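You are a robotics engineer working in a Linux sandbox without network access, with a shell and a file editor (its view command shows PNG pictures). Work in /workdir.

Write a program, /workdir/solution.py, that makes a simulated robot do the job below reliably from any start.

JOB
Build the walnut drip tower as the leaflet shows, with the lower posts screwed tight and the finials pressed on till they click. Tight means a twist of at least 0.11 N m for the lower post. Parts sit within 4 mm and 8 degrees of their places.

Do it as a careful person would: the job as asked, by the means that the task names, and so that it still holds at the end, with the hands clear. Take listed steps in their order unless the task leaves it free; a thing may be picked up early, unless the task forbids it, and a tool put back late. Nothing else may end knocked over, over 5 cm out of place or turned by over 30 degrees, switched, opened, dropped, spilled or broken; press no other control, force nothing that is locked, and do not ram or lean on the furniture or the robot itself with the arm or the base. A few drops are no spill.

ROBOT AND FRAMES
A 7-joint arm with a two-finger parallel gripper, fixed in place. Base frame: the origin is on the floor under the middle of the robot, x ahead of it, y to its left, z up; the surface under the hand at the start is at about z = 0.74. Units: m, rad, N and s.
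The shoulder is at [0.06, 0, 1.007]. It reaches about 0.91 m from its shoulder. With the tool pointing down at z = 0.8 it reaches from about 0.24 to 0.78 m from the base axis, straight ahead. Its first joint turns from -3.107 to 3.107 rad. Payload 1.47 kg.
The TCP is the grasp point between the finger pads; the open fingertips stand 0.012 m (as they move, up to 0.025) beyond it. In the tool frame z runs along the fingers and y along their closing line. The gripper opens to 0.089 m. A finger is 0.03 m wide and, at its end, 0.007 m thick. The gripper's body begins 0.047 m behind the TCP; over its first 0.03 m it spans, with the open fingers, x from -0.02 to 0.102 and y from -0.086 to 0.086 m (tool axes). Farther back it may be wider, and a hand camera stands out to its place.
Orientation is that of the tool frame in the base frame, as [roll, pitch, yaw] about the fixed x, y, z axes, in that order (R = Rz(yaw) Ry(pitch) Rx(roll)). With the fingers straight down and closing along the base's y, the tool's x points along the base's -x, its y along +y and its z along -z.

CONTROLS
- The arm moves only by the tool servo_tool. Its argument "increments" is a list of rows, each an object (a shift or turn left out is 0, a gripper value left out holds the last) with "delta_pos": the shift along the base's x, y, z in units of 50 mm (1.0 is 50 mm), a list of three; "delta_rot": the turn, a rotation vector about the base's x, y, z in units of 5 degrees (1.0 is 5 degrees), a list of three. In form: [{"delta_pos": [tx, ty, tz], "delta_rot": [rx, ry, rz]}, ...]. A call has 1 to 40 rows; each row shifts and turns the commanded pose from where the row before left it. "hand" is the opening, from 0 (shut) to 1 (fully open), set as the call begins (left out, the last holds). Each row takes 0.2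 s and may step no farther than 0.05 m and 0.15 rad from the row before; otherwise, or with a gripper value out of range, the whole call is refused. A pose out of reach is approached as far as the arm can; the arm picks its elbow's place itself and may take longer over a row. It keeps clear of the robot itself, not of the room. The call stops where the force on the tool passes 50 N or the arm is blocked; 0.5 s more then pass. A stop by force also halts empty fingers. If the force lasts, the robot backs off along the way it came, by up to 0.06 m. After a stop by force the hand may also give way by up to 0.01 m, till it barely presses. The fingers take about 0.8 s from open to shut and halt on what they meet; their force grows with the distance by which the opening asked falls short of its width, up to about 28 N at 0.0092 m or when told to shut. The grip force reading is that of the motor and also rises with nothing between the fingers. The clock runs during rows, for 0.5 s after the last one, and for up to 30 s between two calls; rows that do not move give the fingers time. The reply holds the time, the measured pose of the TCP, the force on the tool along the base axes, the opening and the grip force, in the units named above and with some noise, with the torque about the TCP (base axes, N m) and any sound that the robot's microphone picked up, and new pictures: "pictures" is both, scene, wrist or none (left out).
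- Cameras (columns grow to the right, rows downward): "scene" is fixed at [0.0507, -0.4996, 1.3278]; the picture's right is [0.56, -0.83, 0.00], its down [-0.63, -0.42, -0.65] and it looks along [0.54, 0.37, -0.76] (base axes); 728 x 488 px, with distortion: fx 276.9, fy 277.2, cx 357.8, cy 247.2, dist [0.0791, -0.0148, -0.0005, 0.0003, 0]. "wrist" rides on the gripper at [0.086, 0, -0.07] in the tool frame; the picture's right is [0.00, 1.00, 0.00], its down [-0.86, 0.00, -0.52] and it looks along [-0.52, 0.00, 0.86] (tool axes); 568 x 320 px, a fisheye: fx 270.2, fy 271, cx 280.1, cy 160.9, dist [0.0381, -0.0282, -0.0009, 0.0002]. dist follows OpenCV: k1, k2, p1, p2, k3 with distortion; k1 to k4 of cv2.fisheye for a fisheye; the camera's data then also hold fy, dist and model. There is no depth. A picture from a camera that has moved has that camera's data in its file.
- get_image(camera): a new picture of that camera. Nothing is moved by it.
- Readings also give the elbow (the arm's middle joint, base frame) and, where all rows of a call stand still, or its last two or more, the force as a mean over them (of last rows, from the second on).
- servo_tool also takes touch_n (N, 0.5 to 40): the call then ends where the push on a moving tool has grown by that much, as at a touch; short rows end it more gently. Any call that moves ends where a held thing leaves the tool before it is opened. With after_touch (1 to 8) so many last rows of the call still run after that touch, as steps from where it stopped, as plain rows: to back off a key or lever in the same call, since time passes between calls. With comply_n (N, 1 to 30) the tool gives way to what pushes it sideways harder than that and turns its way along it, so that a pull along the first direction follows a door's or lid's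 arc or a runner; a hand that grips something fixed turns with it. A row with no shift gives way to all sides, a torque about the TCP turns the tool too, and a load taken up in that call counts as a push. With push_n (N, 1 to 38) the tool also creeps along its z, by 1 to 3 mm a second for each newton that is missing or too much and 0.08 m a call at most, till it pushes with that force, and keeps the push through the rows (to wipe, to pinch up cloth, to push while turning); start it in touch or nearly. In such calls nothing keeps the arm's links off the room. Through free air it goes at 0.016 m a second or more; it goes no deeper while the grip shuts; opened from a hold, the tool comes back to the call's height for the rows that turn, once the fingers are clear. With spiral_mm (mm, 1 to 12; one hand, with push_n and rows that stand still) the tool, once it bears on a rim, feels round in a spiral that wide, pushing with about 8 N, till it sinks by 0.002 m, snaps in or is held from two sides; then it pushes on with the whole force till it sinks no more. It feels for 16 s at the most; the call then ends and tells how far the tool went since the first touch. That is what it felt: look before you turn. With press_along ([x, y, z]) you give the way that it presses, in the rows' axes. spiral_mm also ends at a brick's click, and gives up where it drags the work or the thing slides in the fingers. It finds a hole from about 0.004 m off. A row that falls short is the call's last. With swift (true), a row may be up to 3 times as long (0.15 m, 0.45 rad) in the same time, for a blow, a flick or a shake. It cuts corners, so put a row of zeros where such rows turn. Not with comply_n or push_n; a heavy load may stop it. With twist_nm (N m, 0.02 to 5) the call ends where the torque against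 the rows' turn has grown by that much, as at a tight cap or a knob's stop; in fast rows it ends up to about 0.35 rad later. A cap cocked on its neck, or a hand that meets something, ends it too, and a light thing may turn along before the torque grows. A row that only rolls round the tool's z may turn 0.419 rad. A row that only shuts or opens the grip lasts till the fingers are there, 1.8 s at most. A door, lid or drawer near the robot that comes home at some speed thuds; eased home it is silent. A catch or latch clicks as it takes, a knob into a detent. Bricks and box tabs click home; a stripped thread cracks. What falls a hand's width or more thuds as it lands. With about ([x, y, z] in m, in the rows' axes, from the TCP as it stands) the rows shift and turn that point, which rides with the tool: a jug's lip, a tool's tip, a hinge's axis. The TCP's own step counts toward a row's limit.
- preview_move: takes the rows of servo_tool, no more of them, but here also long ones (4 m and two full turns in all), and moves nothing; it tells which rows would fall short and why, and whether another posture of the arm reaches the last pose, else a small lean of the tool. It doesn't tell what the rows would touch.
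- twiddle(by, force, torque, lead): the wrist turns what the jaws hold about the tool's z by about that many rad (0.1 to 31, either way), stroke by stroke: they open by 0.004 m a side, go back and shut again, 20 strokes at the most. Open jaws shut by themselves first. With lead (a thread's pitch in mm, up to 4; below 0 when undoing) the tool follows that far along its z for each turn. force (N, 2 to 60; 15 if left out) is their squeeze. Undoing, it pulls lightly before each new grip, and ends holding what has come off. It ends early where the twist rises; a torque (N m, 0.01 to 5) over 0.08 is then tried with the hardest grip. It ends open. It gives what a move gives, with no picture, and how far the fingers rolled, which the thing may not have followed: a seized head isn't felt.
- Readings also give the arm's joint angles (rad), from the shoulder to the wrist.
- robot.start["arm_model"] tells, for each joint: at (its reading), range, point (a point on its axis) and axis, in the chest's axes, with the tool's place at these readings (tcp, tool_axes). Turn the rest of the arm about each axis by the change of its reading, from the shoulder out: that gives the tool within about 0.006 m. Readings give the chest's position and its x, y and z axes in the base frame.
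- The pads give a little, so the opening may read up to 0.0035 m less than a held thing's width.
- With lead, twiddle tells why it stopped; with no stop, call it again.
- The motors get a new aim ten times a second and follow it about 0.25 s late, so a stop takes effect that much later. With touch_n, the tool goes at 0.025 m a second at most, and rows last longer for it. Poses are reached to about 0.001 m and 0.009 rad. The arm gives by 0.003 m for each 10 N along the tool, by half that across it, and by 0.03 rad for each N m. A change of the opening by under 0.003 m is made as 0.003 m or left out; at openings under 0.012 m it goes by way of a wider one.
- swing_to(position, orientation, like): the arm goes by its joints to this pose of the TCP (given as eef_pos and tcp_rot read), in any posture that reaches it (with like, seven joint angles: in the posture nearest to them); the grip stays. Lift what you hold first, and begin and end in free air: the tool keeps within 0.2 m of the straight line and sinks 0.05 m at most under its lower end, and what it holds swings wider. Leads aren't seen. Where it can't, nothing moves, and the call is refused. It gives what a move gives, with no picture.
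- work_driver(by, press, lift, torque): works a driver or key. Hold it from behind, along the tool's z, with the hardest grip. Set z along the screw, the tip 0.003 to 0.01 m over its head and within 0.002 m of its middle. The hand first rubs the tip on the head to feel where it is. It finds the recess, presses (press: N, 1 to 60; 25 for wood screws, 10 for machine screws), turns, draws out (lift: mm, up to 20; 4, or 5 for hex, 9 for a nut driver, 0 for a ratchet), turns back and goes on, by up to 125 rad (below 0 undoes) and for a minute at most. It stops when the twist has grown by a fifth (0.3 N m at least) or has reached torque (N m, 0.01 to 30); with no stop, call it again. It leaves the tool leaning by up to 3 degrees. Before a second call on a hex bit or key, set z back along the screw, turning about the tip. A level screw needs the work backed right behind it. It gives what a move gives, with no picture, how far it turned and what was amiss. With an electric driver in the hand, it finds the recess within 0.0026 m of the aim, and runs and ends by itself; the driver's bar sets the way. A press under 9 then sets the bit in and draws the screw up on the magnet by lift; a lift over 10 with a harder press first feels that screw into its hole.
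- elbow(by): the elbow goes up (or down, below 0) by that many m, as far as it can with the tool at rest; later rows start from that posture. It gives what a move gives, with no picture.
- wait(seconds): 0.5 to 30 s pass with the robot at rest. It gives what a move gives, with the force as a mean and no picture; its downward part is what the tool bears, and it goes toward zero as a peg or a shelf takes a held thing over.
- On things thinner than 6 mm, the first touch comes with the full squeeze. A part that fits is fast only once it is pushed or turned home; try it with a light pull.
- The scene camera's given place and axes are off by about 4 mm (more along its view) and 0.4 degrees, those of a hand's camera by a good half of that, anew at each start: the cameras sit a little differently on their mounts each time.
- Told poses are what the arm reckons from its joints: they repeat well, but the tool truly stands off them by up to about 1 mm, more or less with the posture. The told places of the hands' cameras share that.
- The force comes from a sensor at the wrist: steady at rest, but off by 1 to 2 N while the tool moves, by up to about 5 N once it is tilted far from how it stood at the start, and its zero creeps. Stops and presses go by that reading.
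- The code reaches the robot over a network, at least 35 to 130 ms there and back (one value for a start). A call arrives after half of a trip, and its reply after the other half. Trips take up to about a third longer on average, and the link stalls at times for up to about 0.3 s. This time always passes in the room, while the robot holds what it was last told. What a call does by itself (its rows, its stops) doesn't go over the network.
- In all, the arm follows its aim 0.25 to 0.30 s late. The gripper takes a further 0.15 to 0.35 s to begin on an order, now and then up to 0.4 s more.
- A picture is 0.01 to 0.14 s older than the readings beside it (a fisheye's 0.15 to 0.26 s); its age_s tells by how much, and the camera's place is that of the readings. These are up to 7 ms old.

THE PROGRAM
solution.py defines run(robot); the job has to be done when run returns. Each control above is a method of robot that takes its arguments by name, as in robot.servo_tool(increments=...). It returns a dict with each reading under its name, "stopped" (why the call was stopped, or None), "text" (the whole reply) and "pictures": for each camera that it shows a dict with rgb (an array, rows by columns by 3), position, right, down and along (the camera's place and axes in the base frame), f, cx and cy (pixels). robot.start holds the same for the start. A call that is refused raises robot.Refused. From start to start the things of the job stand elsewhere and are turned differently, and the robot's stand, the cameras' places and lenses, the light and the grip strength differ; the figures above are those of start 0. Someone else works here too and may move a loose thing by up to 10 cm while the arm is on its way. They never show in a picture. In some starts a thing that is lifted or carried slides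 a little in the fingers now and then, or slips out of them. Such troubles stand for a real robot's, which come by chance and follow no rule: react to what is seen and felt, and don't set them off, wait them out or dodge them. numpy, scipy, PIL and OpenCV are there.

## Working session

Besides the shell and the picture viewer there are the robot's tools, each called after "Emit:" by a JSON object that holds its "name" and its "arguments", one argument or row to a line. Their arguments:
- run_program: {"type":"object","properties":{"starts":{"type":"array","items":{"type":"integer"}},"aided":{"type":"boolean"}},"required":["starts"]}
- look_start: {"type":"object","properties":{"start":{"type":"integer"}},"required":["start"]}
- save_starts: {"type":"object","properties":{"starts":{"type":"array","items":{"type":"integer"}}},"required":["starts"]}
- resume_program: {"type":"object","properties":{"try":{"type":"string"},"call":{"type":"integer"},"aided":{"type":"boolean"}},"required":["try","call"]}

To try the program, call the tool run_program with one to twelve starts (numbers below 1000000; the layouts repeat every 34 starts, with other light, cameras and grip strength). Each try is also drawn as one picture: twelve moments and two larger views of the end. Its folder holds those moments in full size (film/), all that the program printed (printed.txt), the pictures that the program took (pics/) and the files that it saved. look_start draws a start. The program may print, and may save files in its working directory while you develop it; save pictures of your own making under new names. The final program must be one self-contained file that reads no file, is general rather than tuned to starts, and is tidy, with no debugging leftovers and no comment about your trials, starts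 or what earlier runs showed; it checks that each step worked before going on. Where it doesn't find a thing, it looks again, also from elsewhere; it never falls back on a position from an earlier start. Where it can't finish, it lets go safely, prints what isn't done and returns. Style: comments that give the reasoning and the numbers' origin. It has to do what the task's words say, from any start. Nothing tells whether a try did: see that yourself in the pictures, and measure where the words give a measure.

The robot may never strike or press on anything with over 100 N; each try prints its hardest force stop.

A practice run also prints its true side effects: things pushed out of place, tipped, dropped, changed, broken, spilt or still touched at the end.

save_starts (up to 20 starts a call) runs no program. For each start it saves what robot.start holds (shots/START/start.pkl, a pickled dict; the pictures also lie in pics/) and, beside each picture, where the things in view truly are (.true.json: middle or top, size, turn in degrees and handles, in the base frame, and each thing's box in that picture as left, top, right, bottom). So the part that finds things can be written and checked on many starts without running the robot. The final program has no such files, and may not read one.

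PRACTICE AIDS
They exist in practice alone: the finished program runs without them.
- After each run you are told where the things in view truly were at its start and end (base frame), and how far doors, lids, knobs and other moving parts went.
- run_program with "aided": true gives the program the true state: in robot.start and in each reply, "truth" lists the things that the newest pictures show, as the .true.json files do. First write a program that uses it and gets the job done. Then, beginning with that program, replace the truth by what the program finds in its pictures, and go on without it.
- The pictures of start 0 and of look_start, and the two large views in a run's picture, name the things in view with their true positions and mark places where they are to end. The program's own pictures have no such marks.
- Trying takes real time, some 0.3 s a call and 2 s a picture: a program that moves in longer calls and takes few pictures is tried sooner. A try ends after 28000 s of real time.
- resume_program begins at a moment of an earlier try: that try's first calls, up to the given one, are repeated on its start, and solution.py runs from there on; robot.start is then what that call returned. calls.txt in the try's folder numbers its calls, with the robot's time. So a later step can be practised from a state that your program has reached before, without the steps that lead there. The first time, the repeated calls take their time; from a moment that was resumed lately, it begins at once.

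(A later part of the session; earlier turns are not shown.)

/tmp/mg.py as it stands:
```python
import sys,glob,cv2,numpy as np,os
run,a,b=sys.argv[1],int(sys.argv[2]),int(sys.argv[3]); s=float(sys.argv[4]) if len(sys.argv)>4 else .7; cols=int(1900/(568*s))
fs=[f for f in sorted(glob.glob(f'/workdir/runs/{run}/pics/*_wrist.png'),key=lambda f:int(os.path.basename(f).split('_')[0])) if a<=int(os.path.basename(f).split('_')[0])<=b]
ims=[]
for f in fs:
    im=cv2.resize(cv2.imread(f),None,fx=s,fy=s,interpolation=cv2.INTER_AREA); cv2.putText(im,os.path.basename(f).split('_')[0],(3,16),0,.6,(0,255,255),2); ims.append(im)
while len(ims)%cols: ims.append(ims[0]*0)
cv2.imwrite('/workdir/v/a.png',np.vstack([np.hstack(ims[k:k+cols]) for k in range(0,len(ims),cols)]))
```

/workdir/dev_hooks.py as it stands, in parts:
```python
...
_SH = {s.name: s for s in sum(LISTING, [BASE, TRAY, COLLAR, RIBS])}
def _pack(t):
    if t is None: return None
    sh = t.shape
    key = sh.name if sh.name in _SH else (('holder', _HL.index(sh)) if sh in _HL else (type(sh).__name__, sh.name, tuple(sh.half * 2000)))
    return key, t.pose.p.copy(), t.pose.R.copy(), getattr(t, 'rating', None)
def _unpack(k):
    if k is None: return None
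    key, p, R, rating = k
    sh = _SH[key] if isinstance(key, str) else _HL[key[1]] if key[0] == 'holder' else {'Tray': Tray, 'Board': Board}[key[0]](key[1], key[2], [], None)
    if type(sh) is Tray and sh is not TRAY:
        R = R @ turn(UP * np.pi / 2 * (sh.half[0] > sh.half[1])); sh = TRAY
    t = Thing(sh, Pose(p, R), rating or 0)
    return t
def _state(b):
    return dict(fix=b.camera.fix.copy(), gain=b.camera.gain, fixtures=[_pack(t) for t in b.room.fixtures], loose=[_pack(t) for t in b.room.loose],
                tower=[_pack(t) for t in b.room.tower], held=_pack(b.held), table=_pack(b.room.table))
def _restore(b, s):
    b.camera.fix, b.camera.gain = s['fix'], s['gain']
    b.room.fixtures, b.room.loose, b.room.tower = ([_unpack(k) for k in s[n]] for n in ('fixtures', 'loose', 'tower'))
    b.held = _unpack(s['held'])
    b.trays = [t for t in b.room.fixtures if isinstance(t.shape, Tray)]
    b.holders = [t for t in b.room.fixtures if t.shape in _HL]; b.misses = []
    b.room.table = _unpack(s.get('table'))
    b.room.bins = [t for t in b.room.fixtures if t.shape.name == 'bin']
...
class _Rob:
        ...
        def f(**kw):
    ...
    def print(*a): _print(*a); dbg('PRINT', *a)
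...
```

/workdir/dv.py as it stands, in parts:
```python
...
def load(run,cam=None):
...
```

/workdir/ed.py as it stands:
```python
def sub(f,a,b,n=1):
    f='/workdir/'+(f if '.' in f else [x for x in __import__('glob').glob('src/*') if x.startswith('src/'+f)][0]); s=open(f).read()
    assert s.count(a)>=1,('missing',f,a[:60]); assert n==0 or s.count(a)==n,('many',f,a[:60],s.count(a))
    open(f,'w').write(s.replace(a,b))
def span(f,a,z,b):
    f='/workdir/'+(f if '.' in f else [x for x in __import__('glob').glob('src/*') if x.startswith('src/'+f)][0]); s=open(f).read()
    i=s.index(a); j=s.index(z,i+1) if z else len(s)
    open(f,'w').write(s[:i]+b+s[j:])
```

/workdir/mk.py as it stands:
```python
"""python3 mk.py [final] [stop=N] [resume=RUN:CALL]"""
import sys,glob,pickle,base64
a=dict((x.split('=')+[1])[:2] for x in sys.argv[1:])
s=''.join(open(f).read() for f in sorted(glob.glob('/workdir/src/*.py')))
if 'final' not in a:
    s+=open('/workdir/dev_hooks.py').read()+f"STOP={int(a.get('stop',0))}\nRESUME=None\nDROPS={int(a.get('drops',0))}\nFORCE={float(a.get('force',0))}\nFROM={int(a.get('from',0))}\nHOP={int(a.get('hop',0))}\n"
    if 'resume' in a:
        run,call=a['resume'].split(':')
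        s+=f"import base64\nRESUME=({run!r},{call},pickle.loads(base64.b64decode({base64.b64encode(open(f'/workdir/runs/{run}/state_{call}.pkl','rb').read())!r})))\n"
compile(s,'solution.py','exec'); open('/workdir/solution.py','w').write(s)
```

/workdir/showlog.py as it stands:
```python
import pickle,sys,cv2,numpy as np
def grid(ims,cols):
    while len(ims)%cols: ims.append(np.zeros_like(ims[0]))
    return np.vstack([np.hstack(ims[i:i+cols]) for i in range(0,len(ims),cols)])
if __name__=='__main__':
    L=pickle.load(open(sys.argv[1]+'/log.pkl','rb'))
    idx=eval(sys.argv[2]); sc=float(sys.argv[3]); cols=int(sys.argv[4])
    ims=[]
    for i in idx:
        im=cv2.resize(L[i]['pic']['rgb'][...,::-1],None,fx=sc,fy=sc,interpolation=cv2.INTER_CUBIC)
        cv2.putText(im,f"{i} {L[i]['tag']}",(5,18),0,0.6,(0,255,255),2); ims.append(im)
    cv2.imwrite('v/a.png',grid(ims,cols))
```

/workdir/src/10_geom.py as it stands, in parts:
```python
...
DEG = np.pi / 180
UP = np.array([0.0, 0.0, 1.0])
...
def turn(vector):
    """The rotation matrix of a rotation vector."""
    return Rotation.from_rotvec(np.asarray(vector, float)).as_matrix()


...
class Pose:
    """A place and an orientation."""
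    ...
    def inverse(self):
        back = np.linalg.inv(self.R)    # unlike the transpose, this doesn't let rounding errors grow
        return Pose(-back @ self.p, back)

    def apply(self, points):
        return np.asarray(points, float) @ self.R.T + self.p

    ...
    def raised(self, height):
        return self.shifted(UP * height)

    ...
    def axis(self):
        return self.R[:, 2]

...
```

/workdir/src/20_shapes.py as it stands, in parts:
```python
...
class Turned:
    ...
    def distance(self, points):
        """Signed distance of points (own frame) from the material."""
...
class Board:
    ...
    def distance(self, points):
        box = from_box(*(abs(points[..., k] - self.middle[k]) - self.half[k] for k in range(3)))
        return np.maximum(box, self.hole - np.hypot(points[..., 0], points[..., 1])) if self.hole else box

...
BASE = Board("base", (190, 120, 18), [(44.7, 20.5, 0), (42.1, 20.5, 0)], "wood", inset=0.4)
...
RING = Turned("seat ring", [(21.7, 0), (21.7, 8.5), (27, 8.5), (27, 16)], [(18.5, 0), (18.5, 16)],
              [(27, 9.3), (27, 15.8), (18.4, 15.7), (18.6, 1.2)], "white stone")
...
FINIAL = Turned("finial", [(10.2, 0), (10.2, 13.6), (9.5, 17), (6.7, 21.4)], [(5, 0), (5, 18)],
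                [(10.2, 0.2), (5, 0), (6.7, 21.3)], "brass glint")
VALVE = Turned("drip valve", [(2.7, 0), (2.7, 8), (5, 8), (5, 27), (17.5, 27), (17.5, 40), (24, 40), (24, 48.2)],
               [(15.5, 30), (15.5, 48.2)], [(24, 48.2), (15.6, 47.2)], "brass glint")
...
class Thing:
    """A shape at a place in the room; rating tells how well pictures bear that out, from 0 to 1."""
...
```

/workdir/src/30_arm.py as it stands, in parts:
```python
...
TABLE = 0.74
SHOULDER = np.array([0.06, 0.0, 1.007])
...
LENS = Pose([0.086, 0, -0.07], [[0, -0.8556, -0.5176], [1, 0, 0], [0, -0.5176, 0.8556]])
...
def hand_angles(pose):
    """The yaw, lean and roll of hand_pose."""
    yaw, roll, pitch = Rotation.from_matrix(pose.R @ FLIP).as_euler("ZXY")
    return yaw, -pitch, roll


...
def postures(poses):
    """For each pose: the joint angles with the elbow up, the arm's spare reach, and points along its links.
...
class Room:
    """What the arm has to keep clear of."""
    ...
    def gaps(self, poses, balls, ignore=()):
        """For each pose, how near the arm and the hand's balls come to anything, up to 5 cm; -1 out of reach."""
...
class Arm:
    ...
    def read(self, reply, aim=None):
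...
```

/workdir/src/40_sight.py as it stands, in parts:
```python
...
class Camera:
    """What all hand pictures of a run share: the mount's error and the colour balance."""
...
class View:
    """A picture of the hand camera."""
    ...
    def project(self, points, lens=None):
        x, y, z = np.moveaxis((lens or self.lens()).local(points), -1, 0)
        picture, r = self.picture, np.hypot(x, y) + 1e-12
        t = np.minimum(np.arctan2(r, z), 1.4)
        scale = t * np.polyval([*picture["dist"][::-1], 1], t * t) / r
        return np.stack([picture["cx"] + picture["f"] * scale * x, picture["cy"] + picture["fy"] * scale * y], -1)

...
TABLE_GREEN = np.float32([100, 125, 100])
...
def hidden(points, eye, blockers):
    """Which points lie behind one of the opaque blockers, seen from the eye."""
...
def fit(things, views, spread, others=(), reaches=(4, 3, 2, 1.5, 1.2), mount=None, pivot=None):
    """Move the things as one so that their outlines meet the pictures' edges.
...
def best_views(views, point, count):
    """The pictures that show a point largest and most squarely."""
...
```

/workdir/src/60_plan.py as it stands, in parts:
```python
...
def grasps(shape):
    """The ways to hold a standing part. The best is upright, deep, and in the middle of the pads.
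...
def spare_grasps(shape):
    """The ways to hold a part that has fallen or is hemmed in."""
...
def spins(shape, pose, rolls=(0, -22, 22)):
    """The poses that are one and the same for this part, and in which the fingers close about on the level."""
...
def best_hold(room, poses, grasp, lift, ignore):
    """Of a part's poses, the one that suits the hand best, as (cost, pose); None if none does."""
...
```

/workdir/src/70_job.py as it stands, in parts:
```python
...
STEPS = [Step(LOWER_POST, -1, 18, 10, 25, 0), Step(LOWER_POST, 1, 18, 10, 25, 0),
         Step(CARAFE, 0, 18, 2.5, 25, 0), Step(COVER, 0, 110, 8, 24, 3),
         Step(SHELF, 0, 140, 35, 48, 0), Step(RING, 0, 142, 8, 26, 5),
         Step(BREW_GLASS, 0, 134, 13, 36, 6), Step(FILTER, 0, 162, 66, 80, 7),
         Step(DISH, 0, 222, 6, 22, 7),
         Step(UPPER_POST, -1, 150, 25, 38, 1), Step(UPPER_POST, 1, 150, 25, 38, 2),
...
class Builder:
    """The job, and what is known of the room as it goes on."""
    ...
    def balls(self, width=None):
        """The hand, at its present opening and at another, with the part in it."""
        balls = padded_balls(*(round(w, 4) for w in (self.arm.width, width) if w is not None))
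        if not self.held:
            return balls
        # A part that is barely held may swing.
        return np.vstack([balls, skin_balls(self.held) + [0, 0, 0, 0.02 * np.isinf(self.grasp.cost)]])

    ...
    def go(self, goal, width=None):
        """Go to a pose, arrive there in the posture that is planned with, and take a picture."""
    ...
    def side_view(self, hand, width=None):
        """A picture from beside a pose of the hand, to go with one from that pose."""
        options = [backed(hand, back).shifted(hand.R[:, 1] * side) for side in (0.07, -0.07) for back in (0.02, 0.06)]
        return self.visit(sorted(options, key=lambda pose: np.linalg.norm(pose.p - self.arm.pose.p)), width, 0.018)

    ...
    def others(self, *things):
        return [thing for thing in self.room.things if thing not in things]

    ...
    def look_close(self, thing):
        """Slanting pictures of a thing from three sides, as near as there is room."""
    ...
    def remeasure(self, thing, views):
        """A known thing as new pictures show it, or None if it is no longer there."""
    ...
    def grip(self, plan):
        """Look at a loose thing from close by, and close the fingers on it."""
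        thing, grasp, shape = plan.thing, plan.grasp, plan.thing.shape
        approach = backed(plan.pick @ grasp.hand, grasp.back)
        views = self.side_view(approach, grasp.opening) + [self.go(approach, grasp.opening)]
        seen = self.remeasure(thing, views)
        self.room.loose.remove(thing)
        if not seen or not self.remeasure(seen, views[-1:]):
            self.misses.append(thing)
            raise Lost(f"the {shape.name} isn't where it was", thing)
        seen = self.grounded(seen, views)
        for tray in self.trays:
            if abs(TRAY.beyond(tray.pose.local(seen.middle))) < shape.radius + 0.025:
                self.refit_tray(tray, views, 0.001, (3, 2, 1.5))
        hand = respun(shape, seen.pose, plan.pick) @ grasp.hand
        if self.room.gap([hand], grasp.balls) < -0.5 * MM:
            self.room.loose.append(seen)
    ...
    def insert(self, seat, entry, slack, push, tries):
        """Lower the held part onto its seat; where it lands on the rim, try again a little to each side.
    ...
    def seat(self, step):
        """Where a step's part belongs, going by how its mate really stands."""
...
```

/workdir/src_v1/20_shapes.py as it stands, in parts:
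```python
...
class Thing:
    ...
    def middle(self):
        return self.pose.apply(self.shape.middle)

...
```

View /workdir/v/a.png

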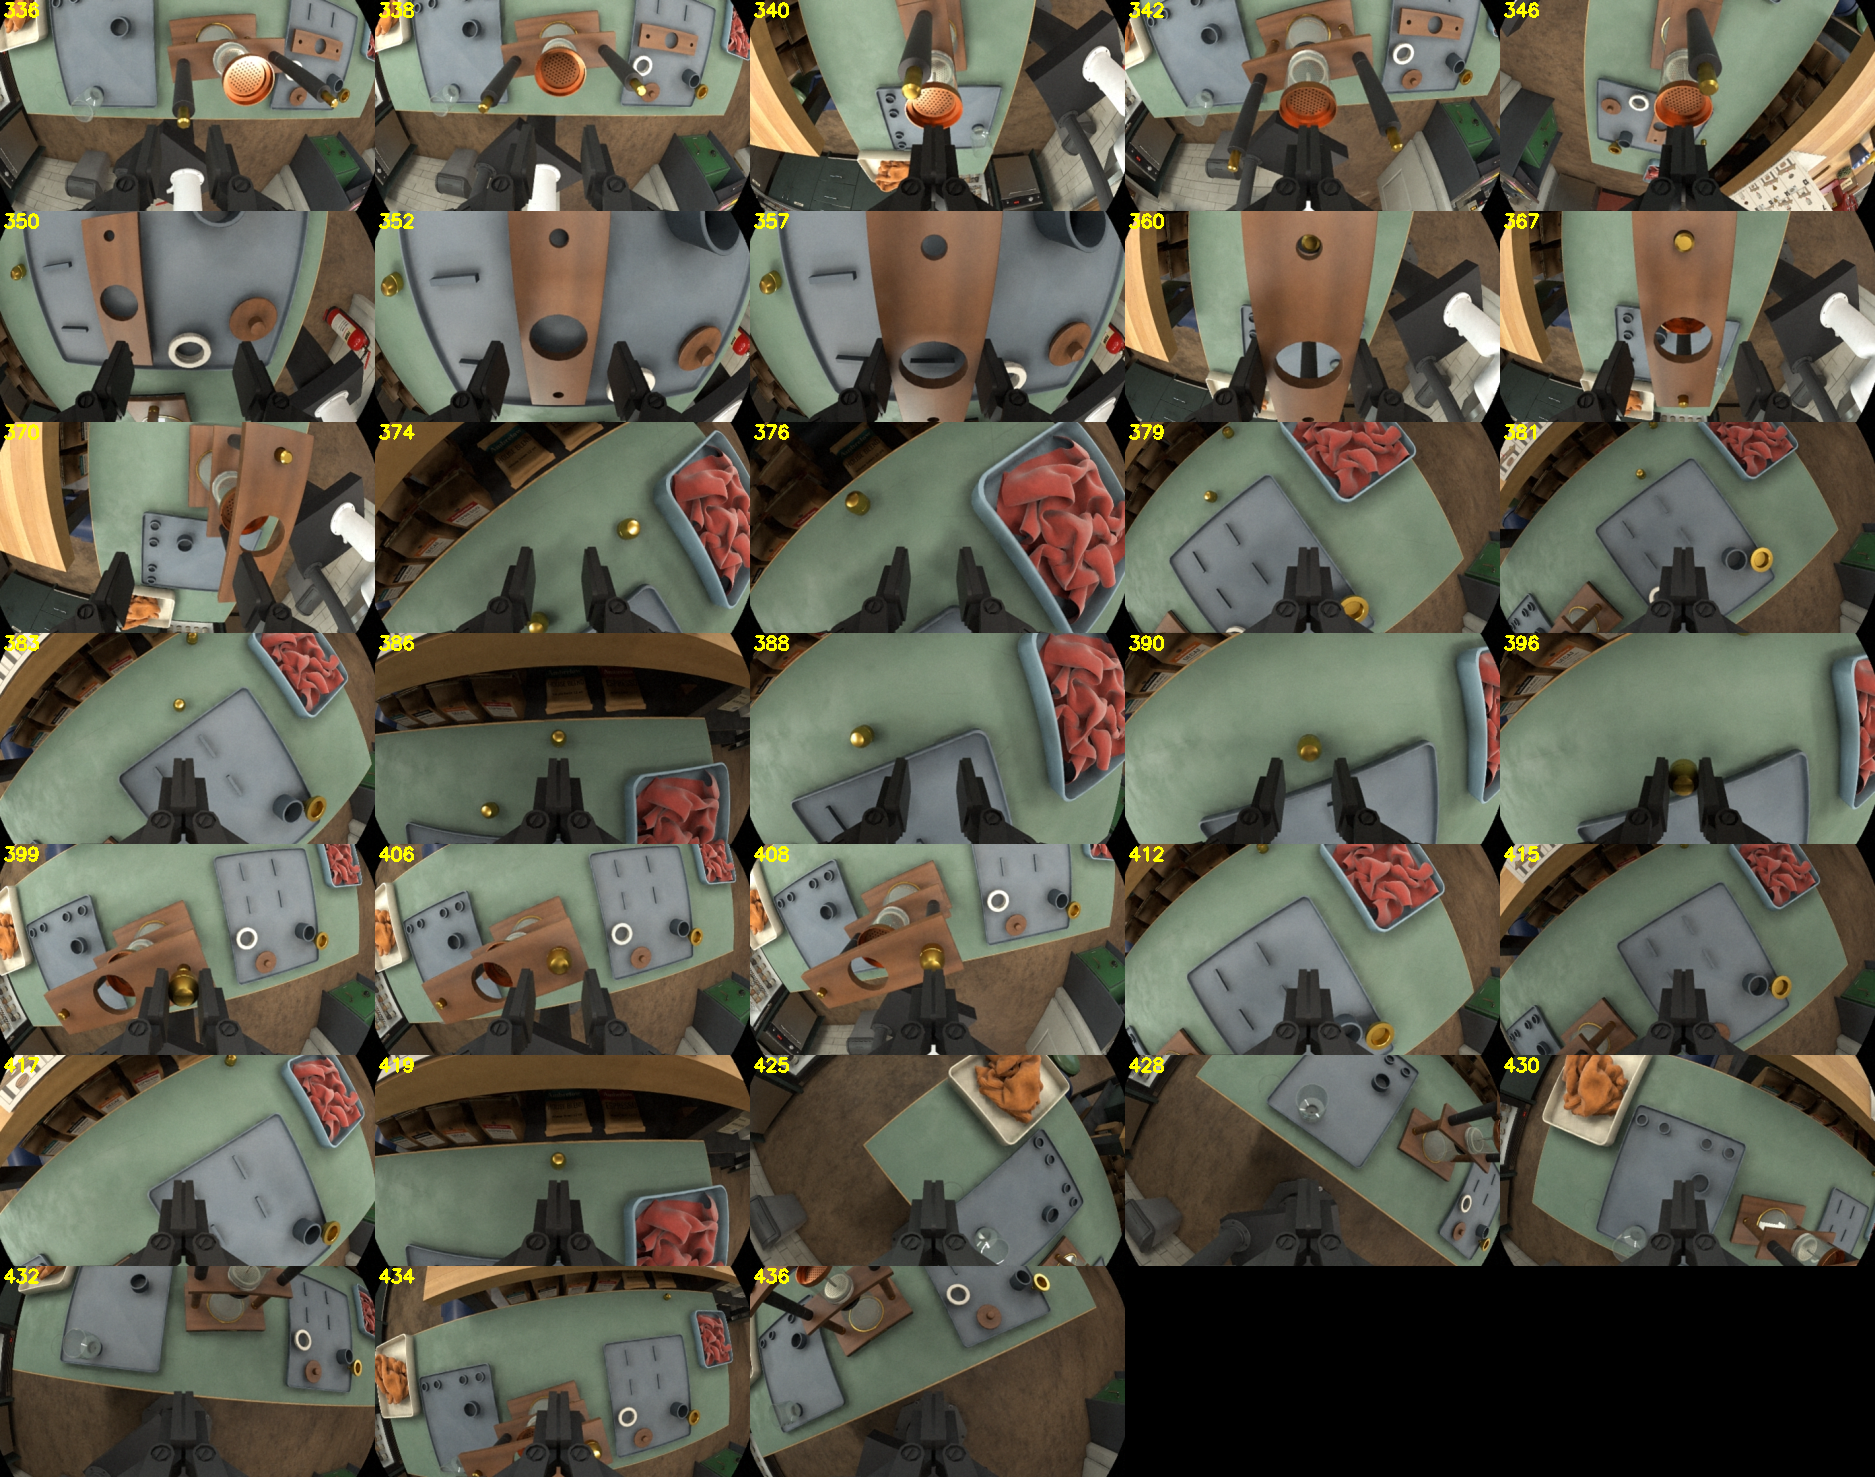

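```bash
cd /workdir; cat >> dv.py <<'E'
def pic(run,n,cam,w=0.0):
    d=json.load(open(f'/workdir/runs/{run}/pics/{n:03d}_wrist.json')); d={k:(np.array(v) if isinstance(v,list) else v) for k,v in d.items()}
    d['rgb']=cv2.imread(f'/workdir/runs/{run}/pics/{n:03d}_wrist.png')[...,::-1].copy()
    R=np.column_stack([d[k] for k in ('right','down','along')]); U,_,Vt=np.linalg.svd(R)
    return View(cam,d,Pose(d['position'],U@Vt)@LENS.inverse(),w)
def ray(v,uv,z):
    from scipy.optimize import least_squares
    p0=v.told.p+v.told.axis*(z-v.told.p[2])/v.told.axis[2]
    return np.r_[least_squares(lambda x:v.project(np.array([[*x,z]]))[0]-uv,p0[:2]).x,z]
def builder(s):
    b=Builder.__new__(Builder); b.room=Room(); b.camera=Camera(); b.held=None; b.lost=[]; _restore(b,s); return b
E
cat > /tmp/f1.py <<'E'
exec(open('/workdir/ov.py').read())
b=builder(pickle.load(open('runs/028_start103/state_303.pkl','rb')))
cam=Camera(); cam.gain=b.camera.gain
V=[pic('040_start137',n,cam,w) for n,w in((374,.033),(376,.033),(386,0),(419,0))]
p=ray(V[0],np.array([628-375,528-422])/.66,.752); print(p)
t=Thing(FINIAL,Pose([*p[:2],TABLE])); t=b.remeasure(t,V); print(t.middle,t.rating,t.pose.tilt, np.linalg.norm((t.middle-SHOULDER)[:2]), b.room.table.distance(t.middle))
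t=Thing(FINIAL,Pose([*t.middle[:2],TABLE]))
b.room.loose=[x for x in b.room.loose if x.shape is not FINIAL]+[t]
for name,gs in(('usual',grasps(FINIAL)),('spare',spare_grasps(FINIAL))):
    out=[]
    for g in gs:
        hands=[q@g.hand for q in spins(FINIAL,t.pose)]; a=postures(hands); k=a.spare.argmax()
        gp=b.room.gaps([hands[k]],g.balls,[t])[0]
        bh=best_hold(b.room,spins(FINIAL,t.pose),g,.035,[t])
        low=(hands[k].apply(g.balls[:,:3])[:,2]-g.balls[:,3]).min()-TABLE
        if a.spare[k]>-.01 and low>0: out.append((round(hand_angles(hands[k])[1]/DEG),round(a.spare[k]*1000),round(low*1000,1),round(gp*1000,1),bool(bh)))
    print(name,len(gs),sorted(set(out)))
print([ (f.shape.name,f.middle.round(2),(f.shape.half*2).round(2)) for f in b.room.fixtures if f.shape.name in('bench','bin')])
E
python3 /tmp/f1.py
```

```text
[0.92 0.14 0.75]Traceback (most recent call last):
  File "/tmp/f1.py", line 6, in <module>
    t=Thing(FINIAL,Pose([*p[:2],TABLE])); t=b.remeasure(t,V); print(t.middle,t.rating,t.pose.tilt, np.linalg.norm((t.middle-SHOULDER)[:2]), b.room.table.distance(t.middle))
                                                                    ^^^^^^^^
AttributeError: 'NoneType' object has no attribute 'middle'
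```

```bash
cd /workdir; sed -i 's/((374,.033),(376,.033)/((376,.033)/; s/\[628-375,528-422\]/[857-750,502-422]/' /tmp/f1.py; python3 /tmp/f1.py
```

```text
[0.94 0.21 0.75]
[0.94 0.21 0.75] 0.5769689360242282 0.0030066988470094187 0.9060070166905818 -0.014219677693356664
usual 682 []
spare 1728 []
[('bench', array([0.82, 0.66, 0.96]), array([0.4 , 3.  , 0.65])), ('bin', array([0.19, 0.8 , 0.79]), array([0.27, 0.21, 0.1 ])), ('bin', array([ 0.96, -0.01,  0.79]), array([0.2 , 0.17, 0.1 ]))]
```

View /workdir/runs/040_start138/film.png

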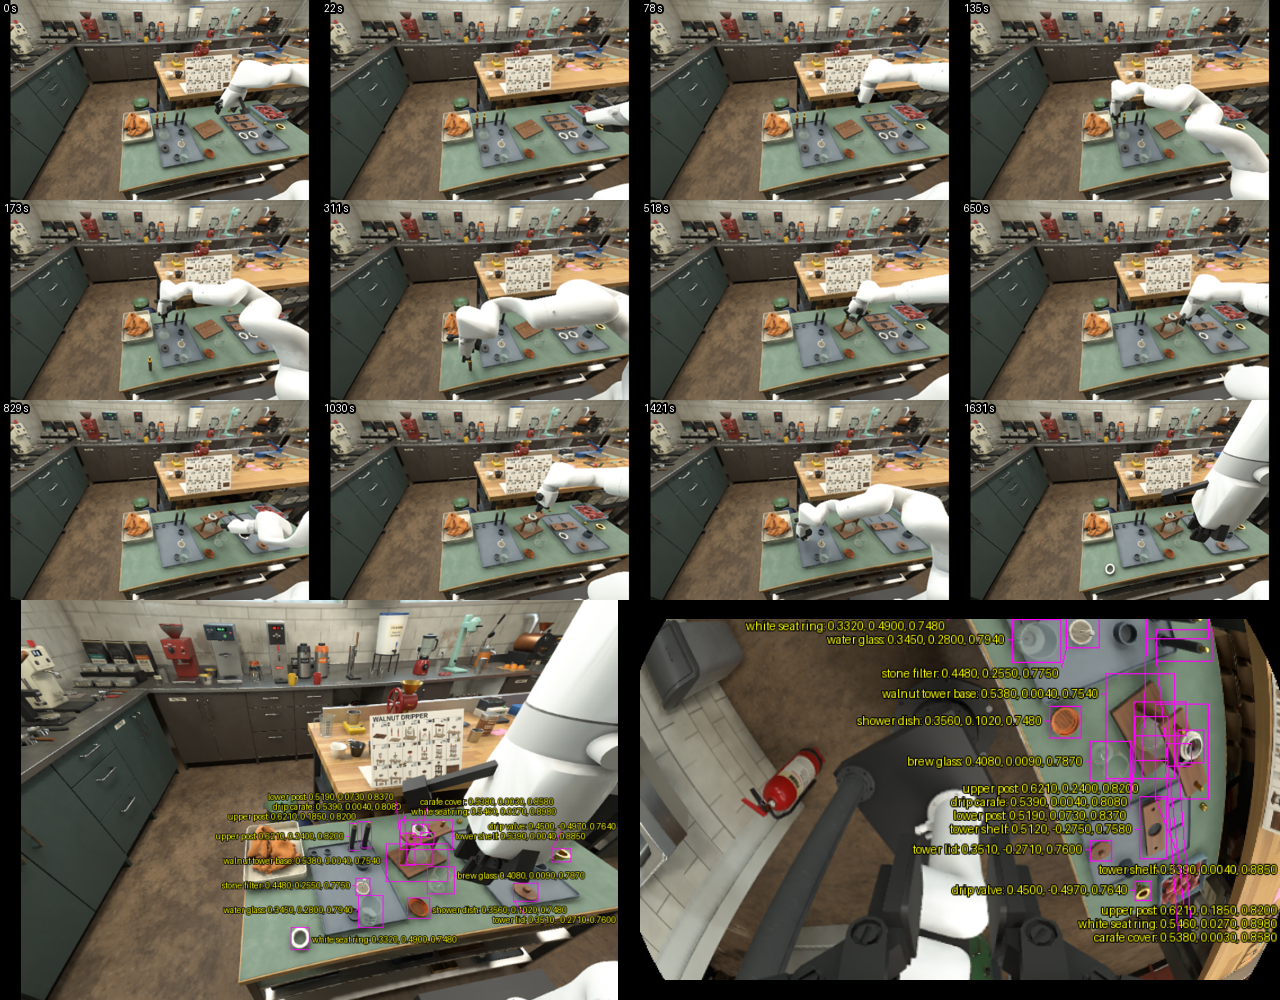

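```bash
cd /workdir; ls runs/040_start138/pics | grep wrist.png | cut -c1-3 | tr '\n' ' '
```

```text
000 007 010 013 017 019 022 025 027 030 032 035 040 043 046 050 054 056 062 064 068 073 075 078 084 087 100 102 104 106 112 115 128 130 132 134 139 143 151 153 157 159 164 167 176 178 181 184 189 193 200 202 204 206 212 216 218 221 225 228 231 237 239 242 245 248 252 255 258 263 265 268 271 274 278 281 284 289 296 299 303 306 308 310 312 314 316 319 322 325 327 330 334 337 340 344 347 353 355 359 361 363 367 370 373 377 381 384 388 392 394 396 398 400 402 404 406 409 411 415 418 421 424 428 431 435 437 443 445 448 451 454 458 462 464 466 471 474 478 481 484 487 491 493 495 500 503 506 510 514 518 521 525 527 529 534 537 540 543 546 550 554 556 558 563 567 570 573 576 579 583 585 587 593 596 599 602 605 607 611 615 617 622 625 629 632 634 639 641 645 647 652 656 660 662 
```

```bash
cd /workdir; python3 /tmp/mg.py 040_start138 218 400 0.55
```

```text
(no output)
```

View /workdir/v/a.png

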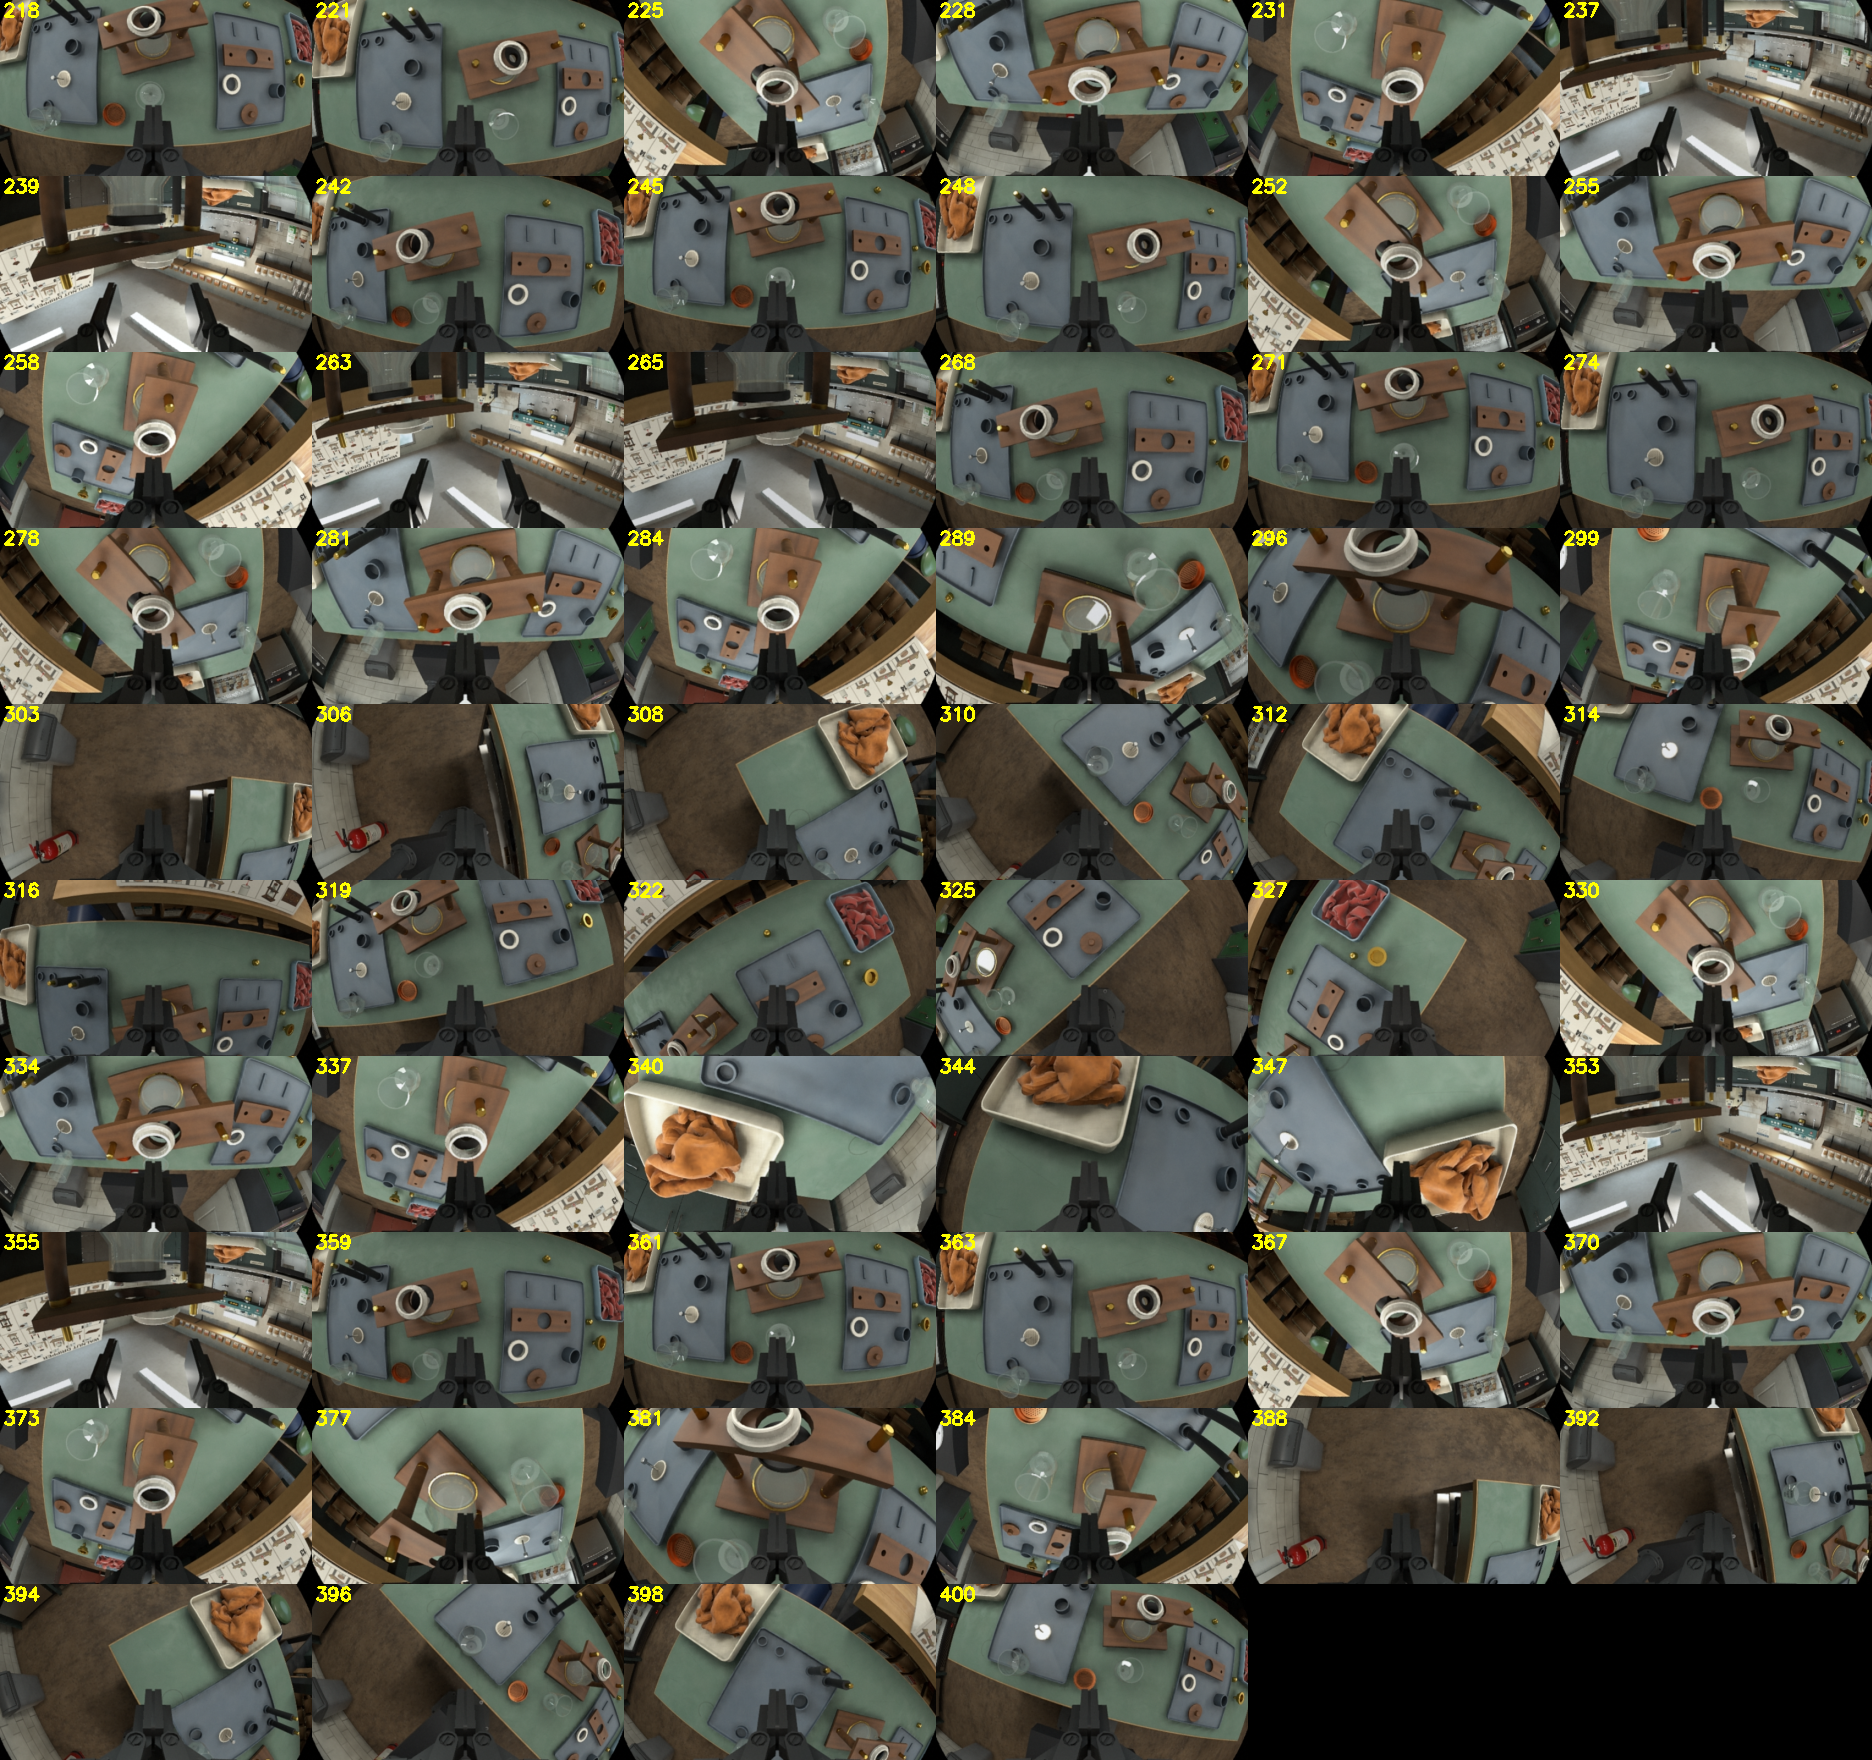

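```bash
cd /workdir; cat > /tmp/e.py <<'E'
import sys; sys.path.insert(0,'/workdir')
from ed import *
sub('70','''        views = self.side_view(approach, grasp.opening) + [self.go(approach, grasp.opening)]
        seen = self.remeasure(thing, views)
        self.room.loose.remove(thing)
        if not seen or not self.remeasure(seen, views[-1:]):
''','''        if hidden(thing.pose.apply(shape.core), approach.apply(LENS.p), self.others(thing)).mean() > 0.6:
            # The hand comes from where other things hide the part, so it is looked at beforehand.
            views = latest = self.look_close(thing)
            self.go(approach, grasp.opening)
        else:
            views = self.side_view(approach, grasp.opening) + [self.go(approach, grasp.opening)]
            latest = views[-1:]
        seen = self.remeasure(thing, views)
        self.room.loose.remove(thing)
        if not seen or not self.remeasure(seen, latest):
''')
sub('dev_hooks.py',"    b.held = _unpack(s['held'])\n","    b.held = _unpack(s['held']); b.lost = [_unpack(k) for k in s.get('lost', [])]\n")
E
python3 /tmp/e.py; grep "==== step [67] " runs/02[23]_start{2,36}/trace.txt 2>/dev/null; sed -n '200,218p' runs/040_start138/calls.txt | tr '\n' ';'
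```

```text
runs/023_start36/trace.txt:[390 1730] ==== step 6 seat ring cpu 1136 q3 2.485
runs/023_start36/trace.txt:[419 1856] ==== step 6 seat ring cpu 1206 q3 2.075
runs/023_start36/trace.txt:[439 1887] ==== step 7 brew glass cpu 1210 q3 1.881
200 632.0 s servo_tool;201 650.0 s servo_tool;202 651.1 s elbow;203 654.5 s servo_tool;204 657.7 s servo_tool;205 658.7 s servo_tool;206 660.8 s servo_tool;207 661.8 s servo_tool;208 665.3 s servo_tool;209 668.5 s servo_tool;210 669.5 s servo_tool;211 671.1 s servo_tool;212 672.2 s elbow;213 673.2 s servo_tool;214 674.8 s servo_tool;215 675.9 s elbow;216 676.9 s servo_tool;217 704.7 s servo_tool;218 706.5 s servo_tool;
```

```bash
cd /workdir; cat > /tmp/s138.py <<'E'
exec(open('/workdir/ov.py').read())
b=builder(pickle.load(open('runs/023_start36/state_390.pkl','rb')))
for t in b.room.loose+b.room.tower: print(t.shape.name,t.middle*1000,round(t.pose.tilt/DEG))
cam=b.camera=Camera(); R='040_start138'
V=[pic(R,n,cam) for n in (7,10,13,17,19,22,25,27,30,32,35)]
px=np.vstack([v.rgb[v.clear>0][::20] for v in V]); g=(px[:,1]>1.08*px[:,0])&(px[:,1]>1.05*px[:,2])&(px[:,1]>60)
cam.gain=TABLE_GREEN/np.median(px[g],0)
base=Thing(BASE,Pose([.538,.004,TABLE],turn(UP*b.room.tower[0].pose.yaw)))
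vs_=best_views(V,base.middle,4)+[pic(R,n,cam) for n in (40,43,46,50)]
(base,),s=fit([base],vs_,[0.005,0.005,0.0003,0,0,0.05],mount=[0.003]*3+[0.005]*3,reaches=(8,6,4,3,2,1.5,1.2,1.2)); print(base.middle,s,cam.fix*1000)
b.room.tower=[base]
for st_ in STEPS[:5]: b.room.tower.append(Thing(st_.shape,b.seat(st_)))
true={'upper post':[(.621,.24,.82),(.621,.185,.82)],'shelf':[(.512,-.275,.758)],'seat ring':[(.434,-.28,.754)],'brew glass':[(.408,.009,.787)],'stone filter':[(.448,.255,.775)],'shower dish':[(.356,.102,.748)],'drip valve':[(.45,-.497,.764)],'water glass':[(.345,.28,.794)],'lid':[(.351,-.271,.76)]}
loose=[t for t in b.room.loose if t.shape is FINIAL]
for n,ps in true.items():
    for p in ps:
        sh=_SH[n]; t=Thing(sh,Pose(np.array(p)-sh.middle,turn(UP*np.pi/2)))
        r=b.remeasure(t,V); print(n,r and round(r.rating,2)); loose.append(t if n!='drip valve' else [x for x in b.room.loose if x.shape is VALVE][0])
print([b.remeasure(t,V) is not None for t in loose[:2]])
b.room.loose=loose
s=_state(b); s['lost']=[_pack(Thing(RING,b.seat(STEPS[5]).raised(.03)))]
pickle.dump(s,open(f'runs/{R}/state_200.pkl','wb'))
E
python3 /tmp/s138.py; python3 mk.py resume=040_start138:200 stop=7
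```

```text
shelf [ 513.09 -274.28  759.52] 0
seat ring [ 435.16 -279.5   755.78] 0
seat ring [ 434.94 -204.46  755.81] 0
lid [ 352.59 -271.14  762.23] 2
shower dish [356.38 102.33 747.35] 1
stone filter [449.04 254.9  777.26] 1
upper post [621.69 185.21 821.51] 0
upper post [620.58 240.73 821.54] 1
drip valve [ 451.47 -496.92  765.15] 1
finial [ 516.48 -462.48  751.71] 0
finial [ 692.95 -296.13  752.35] 1
brew glass [408.59   8.8  788.3 ] 0
water glass [345.88 279.45 794.99] 0
base [538.53   4.07 749.27] 0
lower post [557.09 -65.68 837.24] 0
lower post [520.11  73.83 837.15] 0
carafe [538.27   3.49 809.4 ] 0
carafe cover [538.93   3.64 858.21] 0
shelf [538.93   4.48 886.  ] 0
[0.54 0.   0.75] 0.7885242530909986 [ 1.85 -0.56  0.07 -2.73 -2.3  -2.51]
upper post 0.54
upper post 0.59
shelf 0.83
seat ring 0.76
brew glass 0.56
stone filter 0.62
shower dish 0.68
drip valve 0.6
water glass 0.46
lid 0.62
[True, True]
```

Emit:
{"name": "resume_program", "arguments": {
  "try": "040_start138",
  "call": 200,
  "aided": true
}}

```text
start 138: the program ran to its end; ended at 1458 s after 300 calls; force stops 0; side effects: none; picture: runs/041_start138/film.png
truly, at the start (base frame, m): walnut tower base middle [0.538, 0.004, 0.754], turned -75.0 degrees; upper post middle [0.621, 0.24, 0.82], turned -90.0 degrees; tower shelf middle [0.594, -0.275, 0.758], turned -90.0 degrees; white seat ring middle [0.434, -0.205, 0.754], turned -90.0 degrees; upper post middle [0.621, 0.185, 0.82], turned -90.0 degrees; tower shelf middle [0.512, -0.275, 0.758], turned -90.0 degrees; white seat ring middle [0.434, -0.28, 0.754], turned -90.0 degrees; drip carafe middle [0.53, 0.359, 0.796], turned -90.0 degrees; carafe cover middle [0.435, 0.374, 0.753], turned -90.0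 degrees; brew glass middle [0.408, 0.009, 0.787], turned -8.0 degrees; stone filter middle [0.448, 0.255, 0.775], turned -177.0 degrees; shower dish middle [0.356, 0.102, 0.748], turned -71.0 degrees; drip valve middle [0.45, -0.497, 0.764], turned -160.0 degrees; water glass middle [0.345, 0.28, 0.794], turned -114.0 degrees; tower lid middle [0.351, -0.271, 0.76], turned 90.0 degrees; lower post middle [0.619, 0.395, 0.824], turned -90.0 degrees
truly, at the end (base frame, m): walnut tower base middle [0.538, 0.004, 0.754], turned -75.0 degrees; upper post middle [0.621, 0.24, 0.82], turned -90.0 degrees; tower shelf middle [0.539, 0.004, 0.885], turned -75.0 degrees; white seat ring middle [0.432, -0.228, 0.754], turned -87.0 degrees; upper post middle [0.621, 0.185, 0.82], turned -90.0 degrees; tower shelf middle [0.513, -0.293, 0.758], turned -87.0 degrees; white seat ring middle [0.538, 0.004, 0.89], turned 94.0 degrees; drip carafe middle [0.539, 0.004, 0.808], turned -142.0 degrees; carafe cover middle [0.538, 0.003, 0.858], turned -172.0 degrees; brew glass middle [0.538, 0.004, 0.921], turned 22.0 degrees; stone filter middle [0.448, 0.255, 0.775], turned -177.0 degrees; shower dish middle [0.356, 0.102, 0.748], turned -71.0 degrees; drip valve middle [0.45, -0.497, 0.764], turned -160.0 degrees; water glass middle [0.345, 0.28, 0.794], turned -114.0 degrees; tower lid middle [0.352, -0.296, 0.76], turned 93.0 degrees; lower post middle [0.519, 0.073, 0.837], turned -123.0 degrees
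Step 6: the seat ring isn't where it was.
Step 6: the seat ring isn't where it was.
Step 6: the seat ring isn't where it was.
Step 6: the seat ring was laid down to be taken anew.
```

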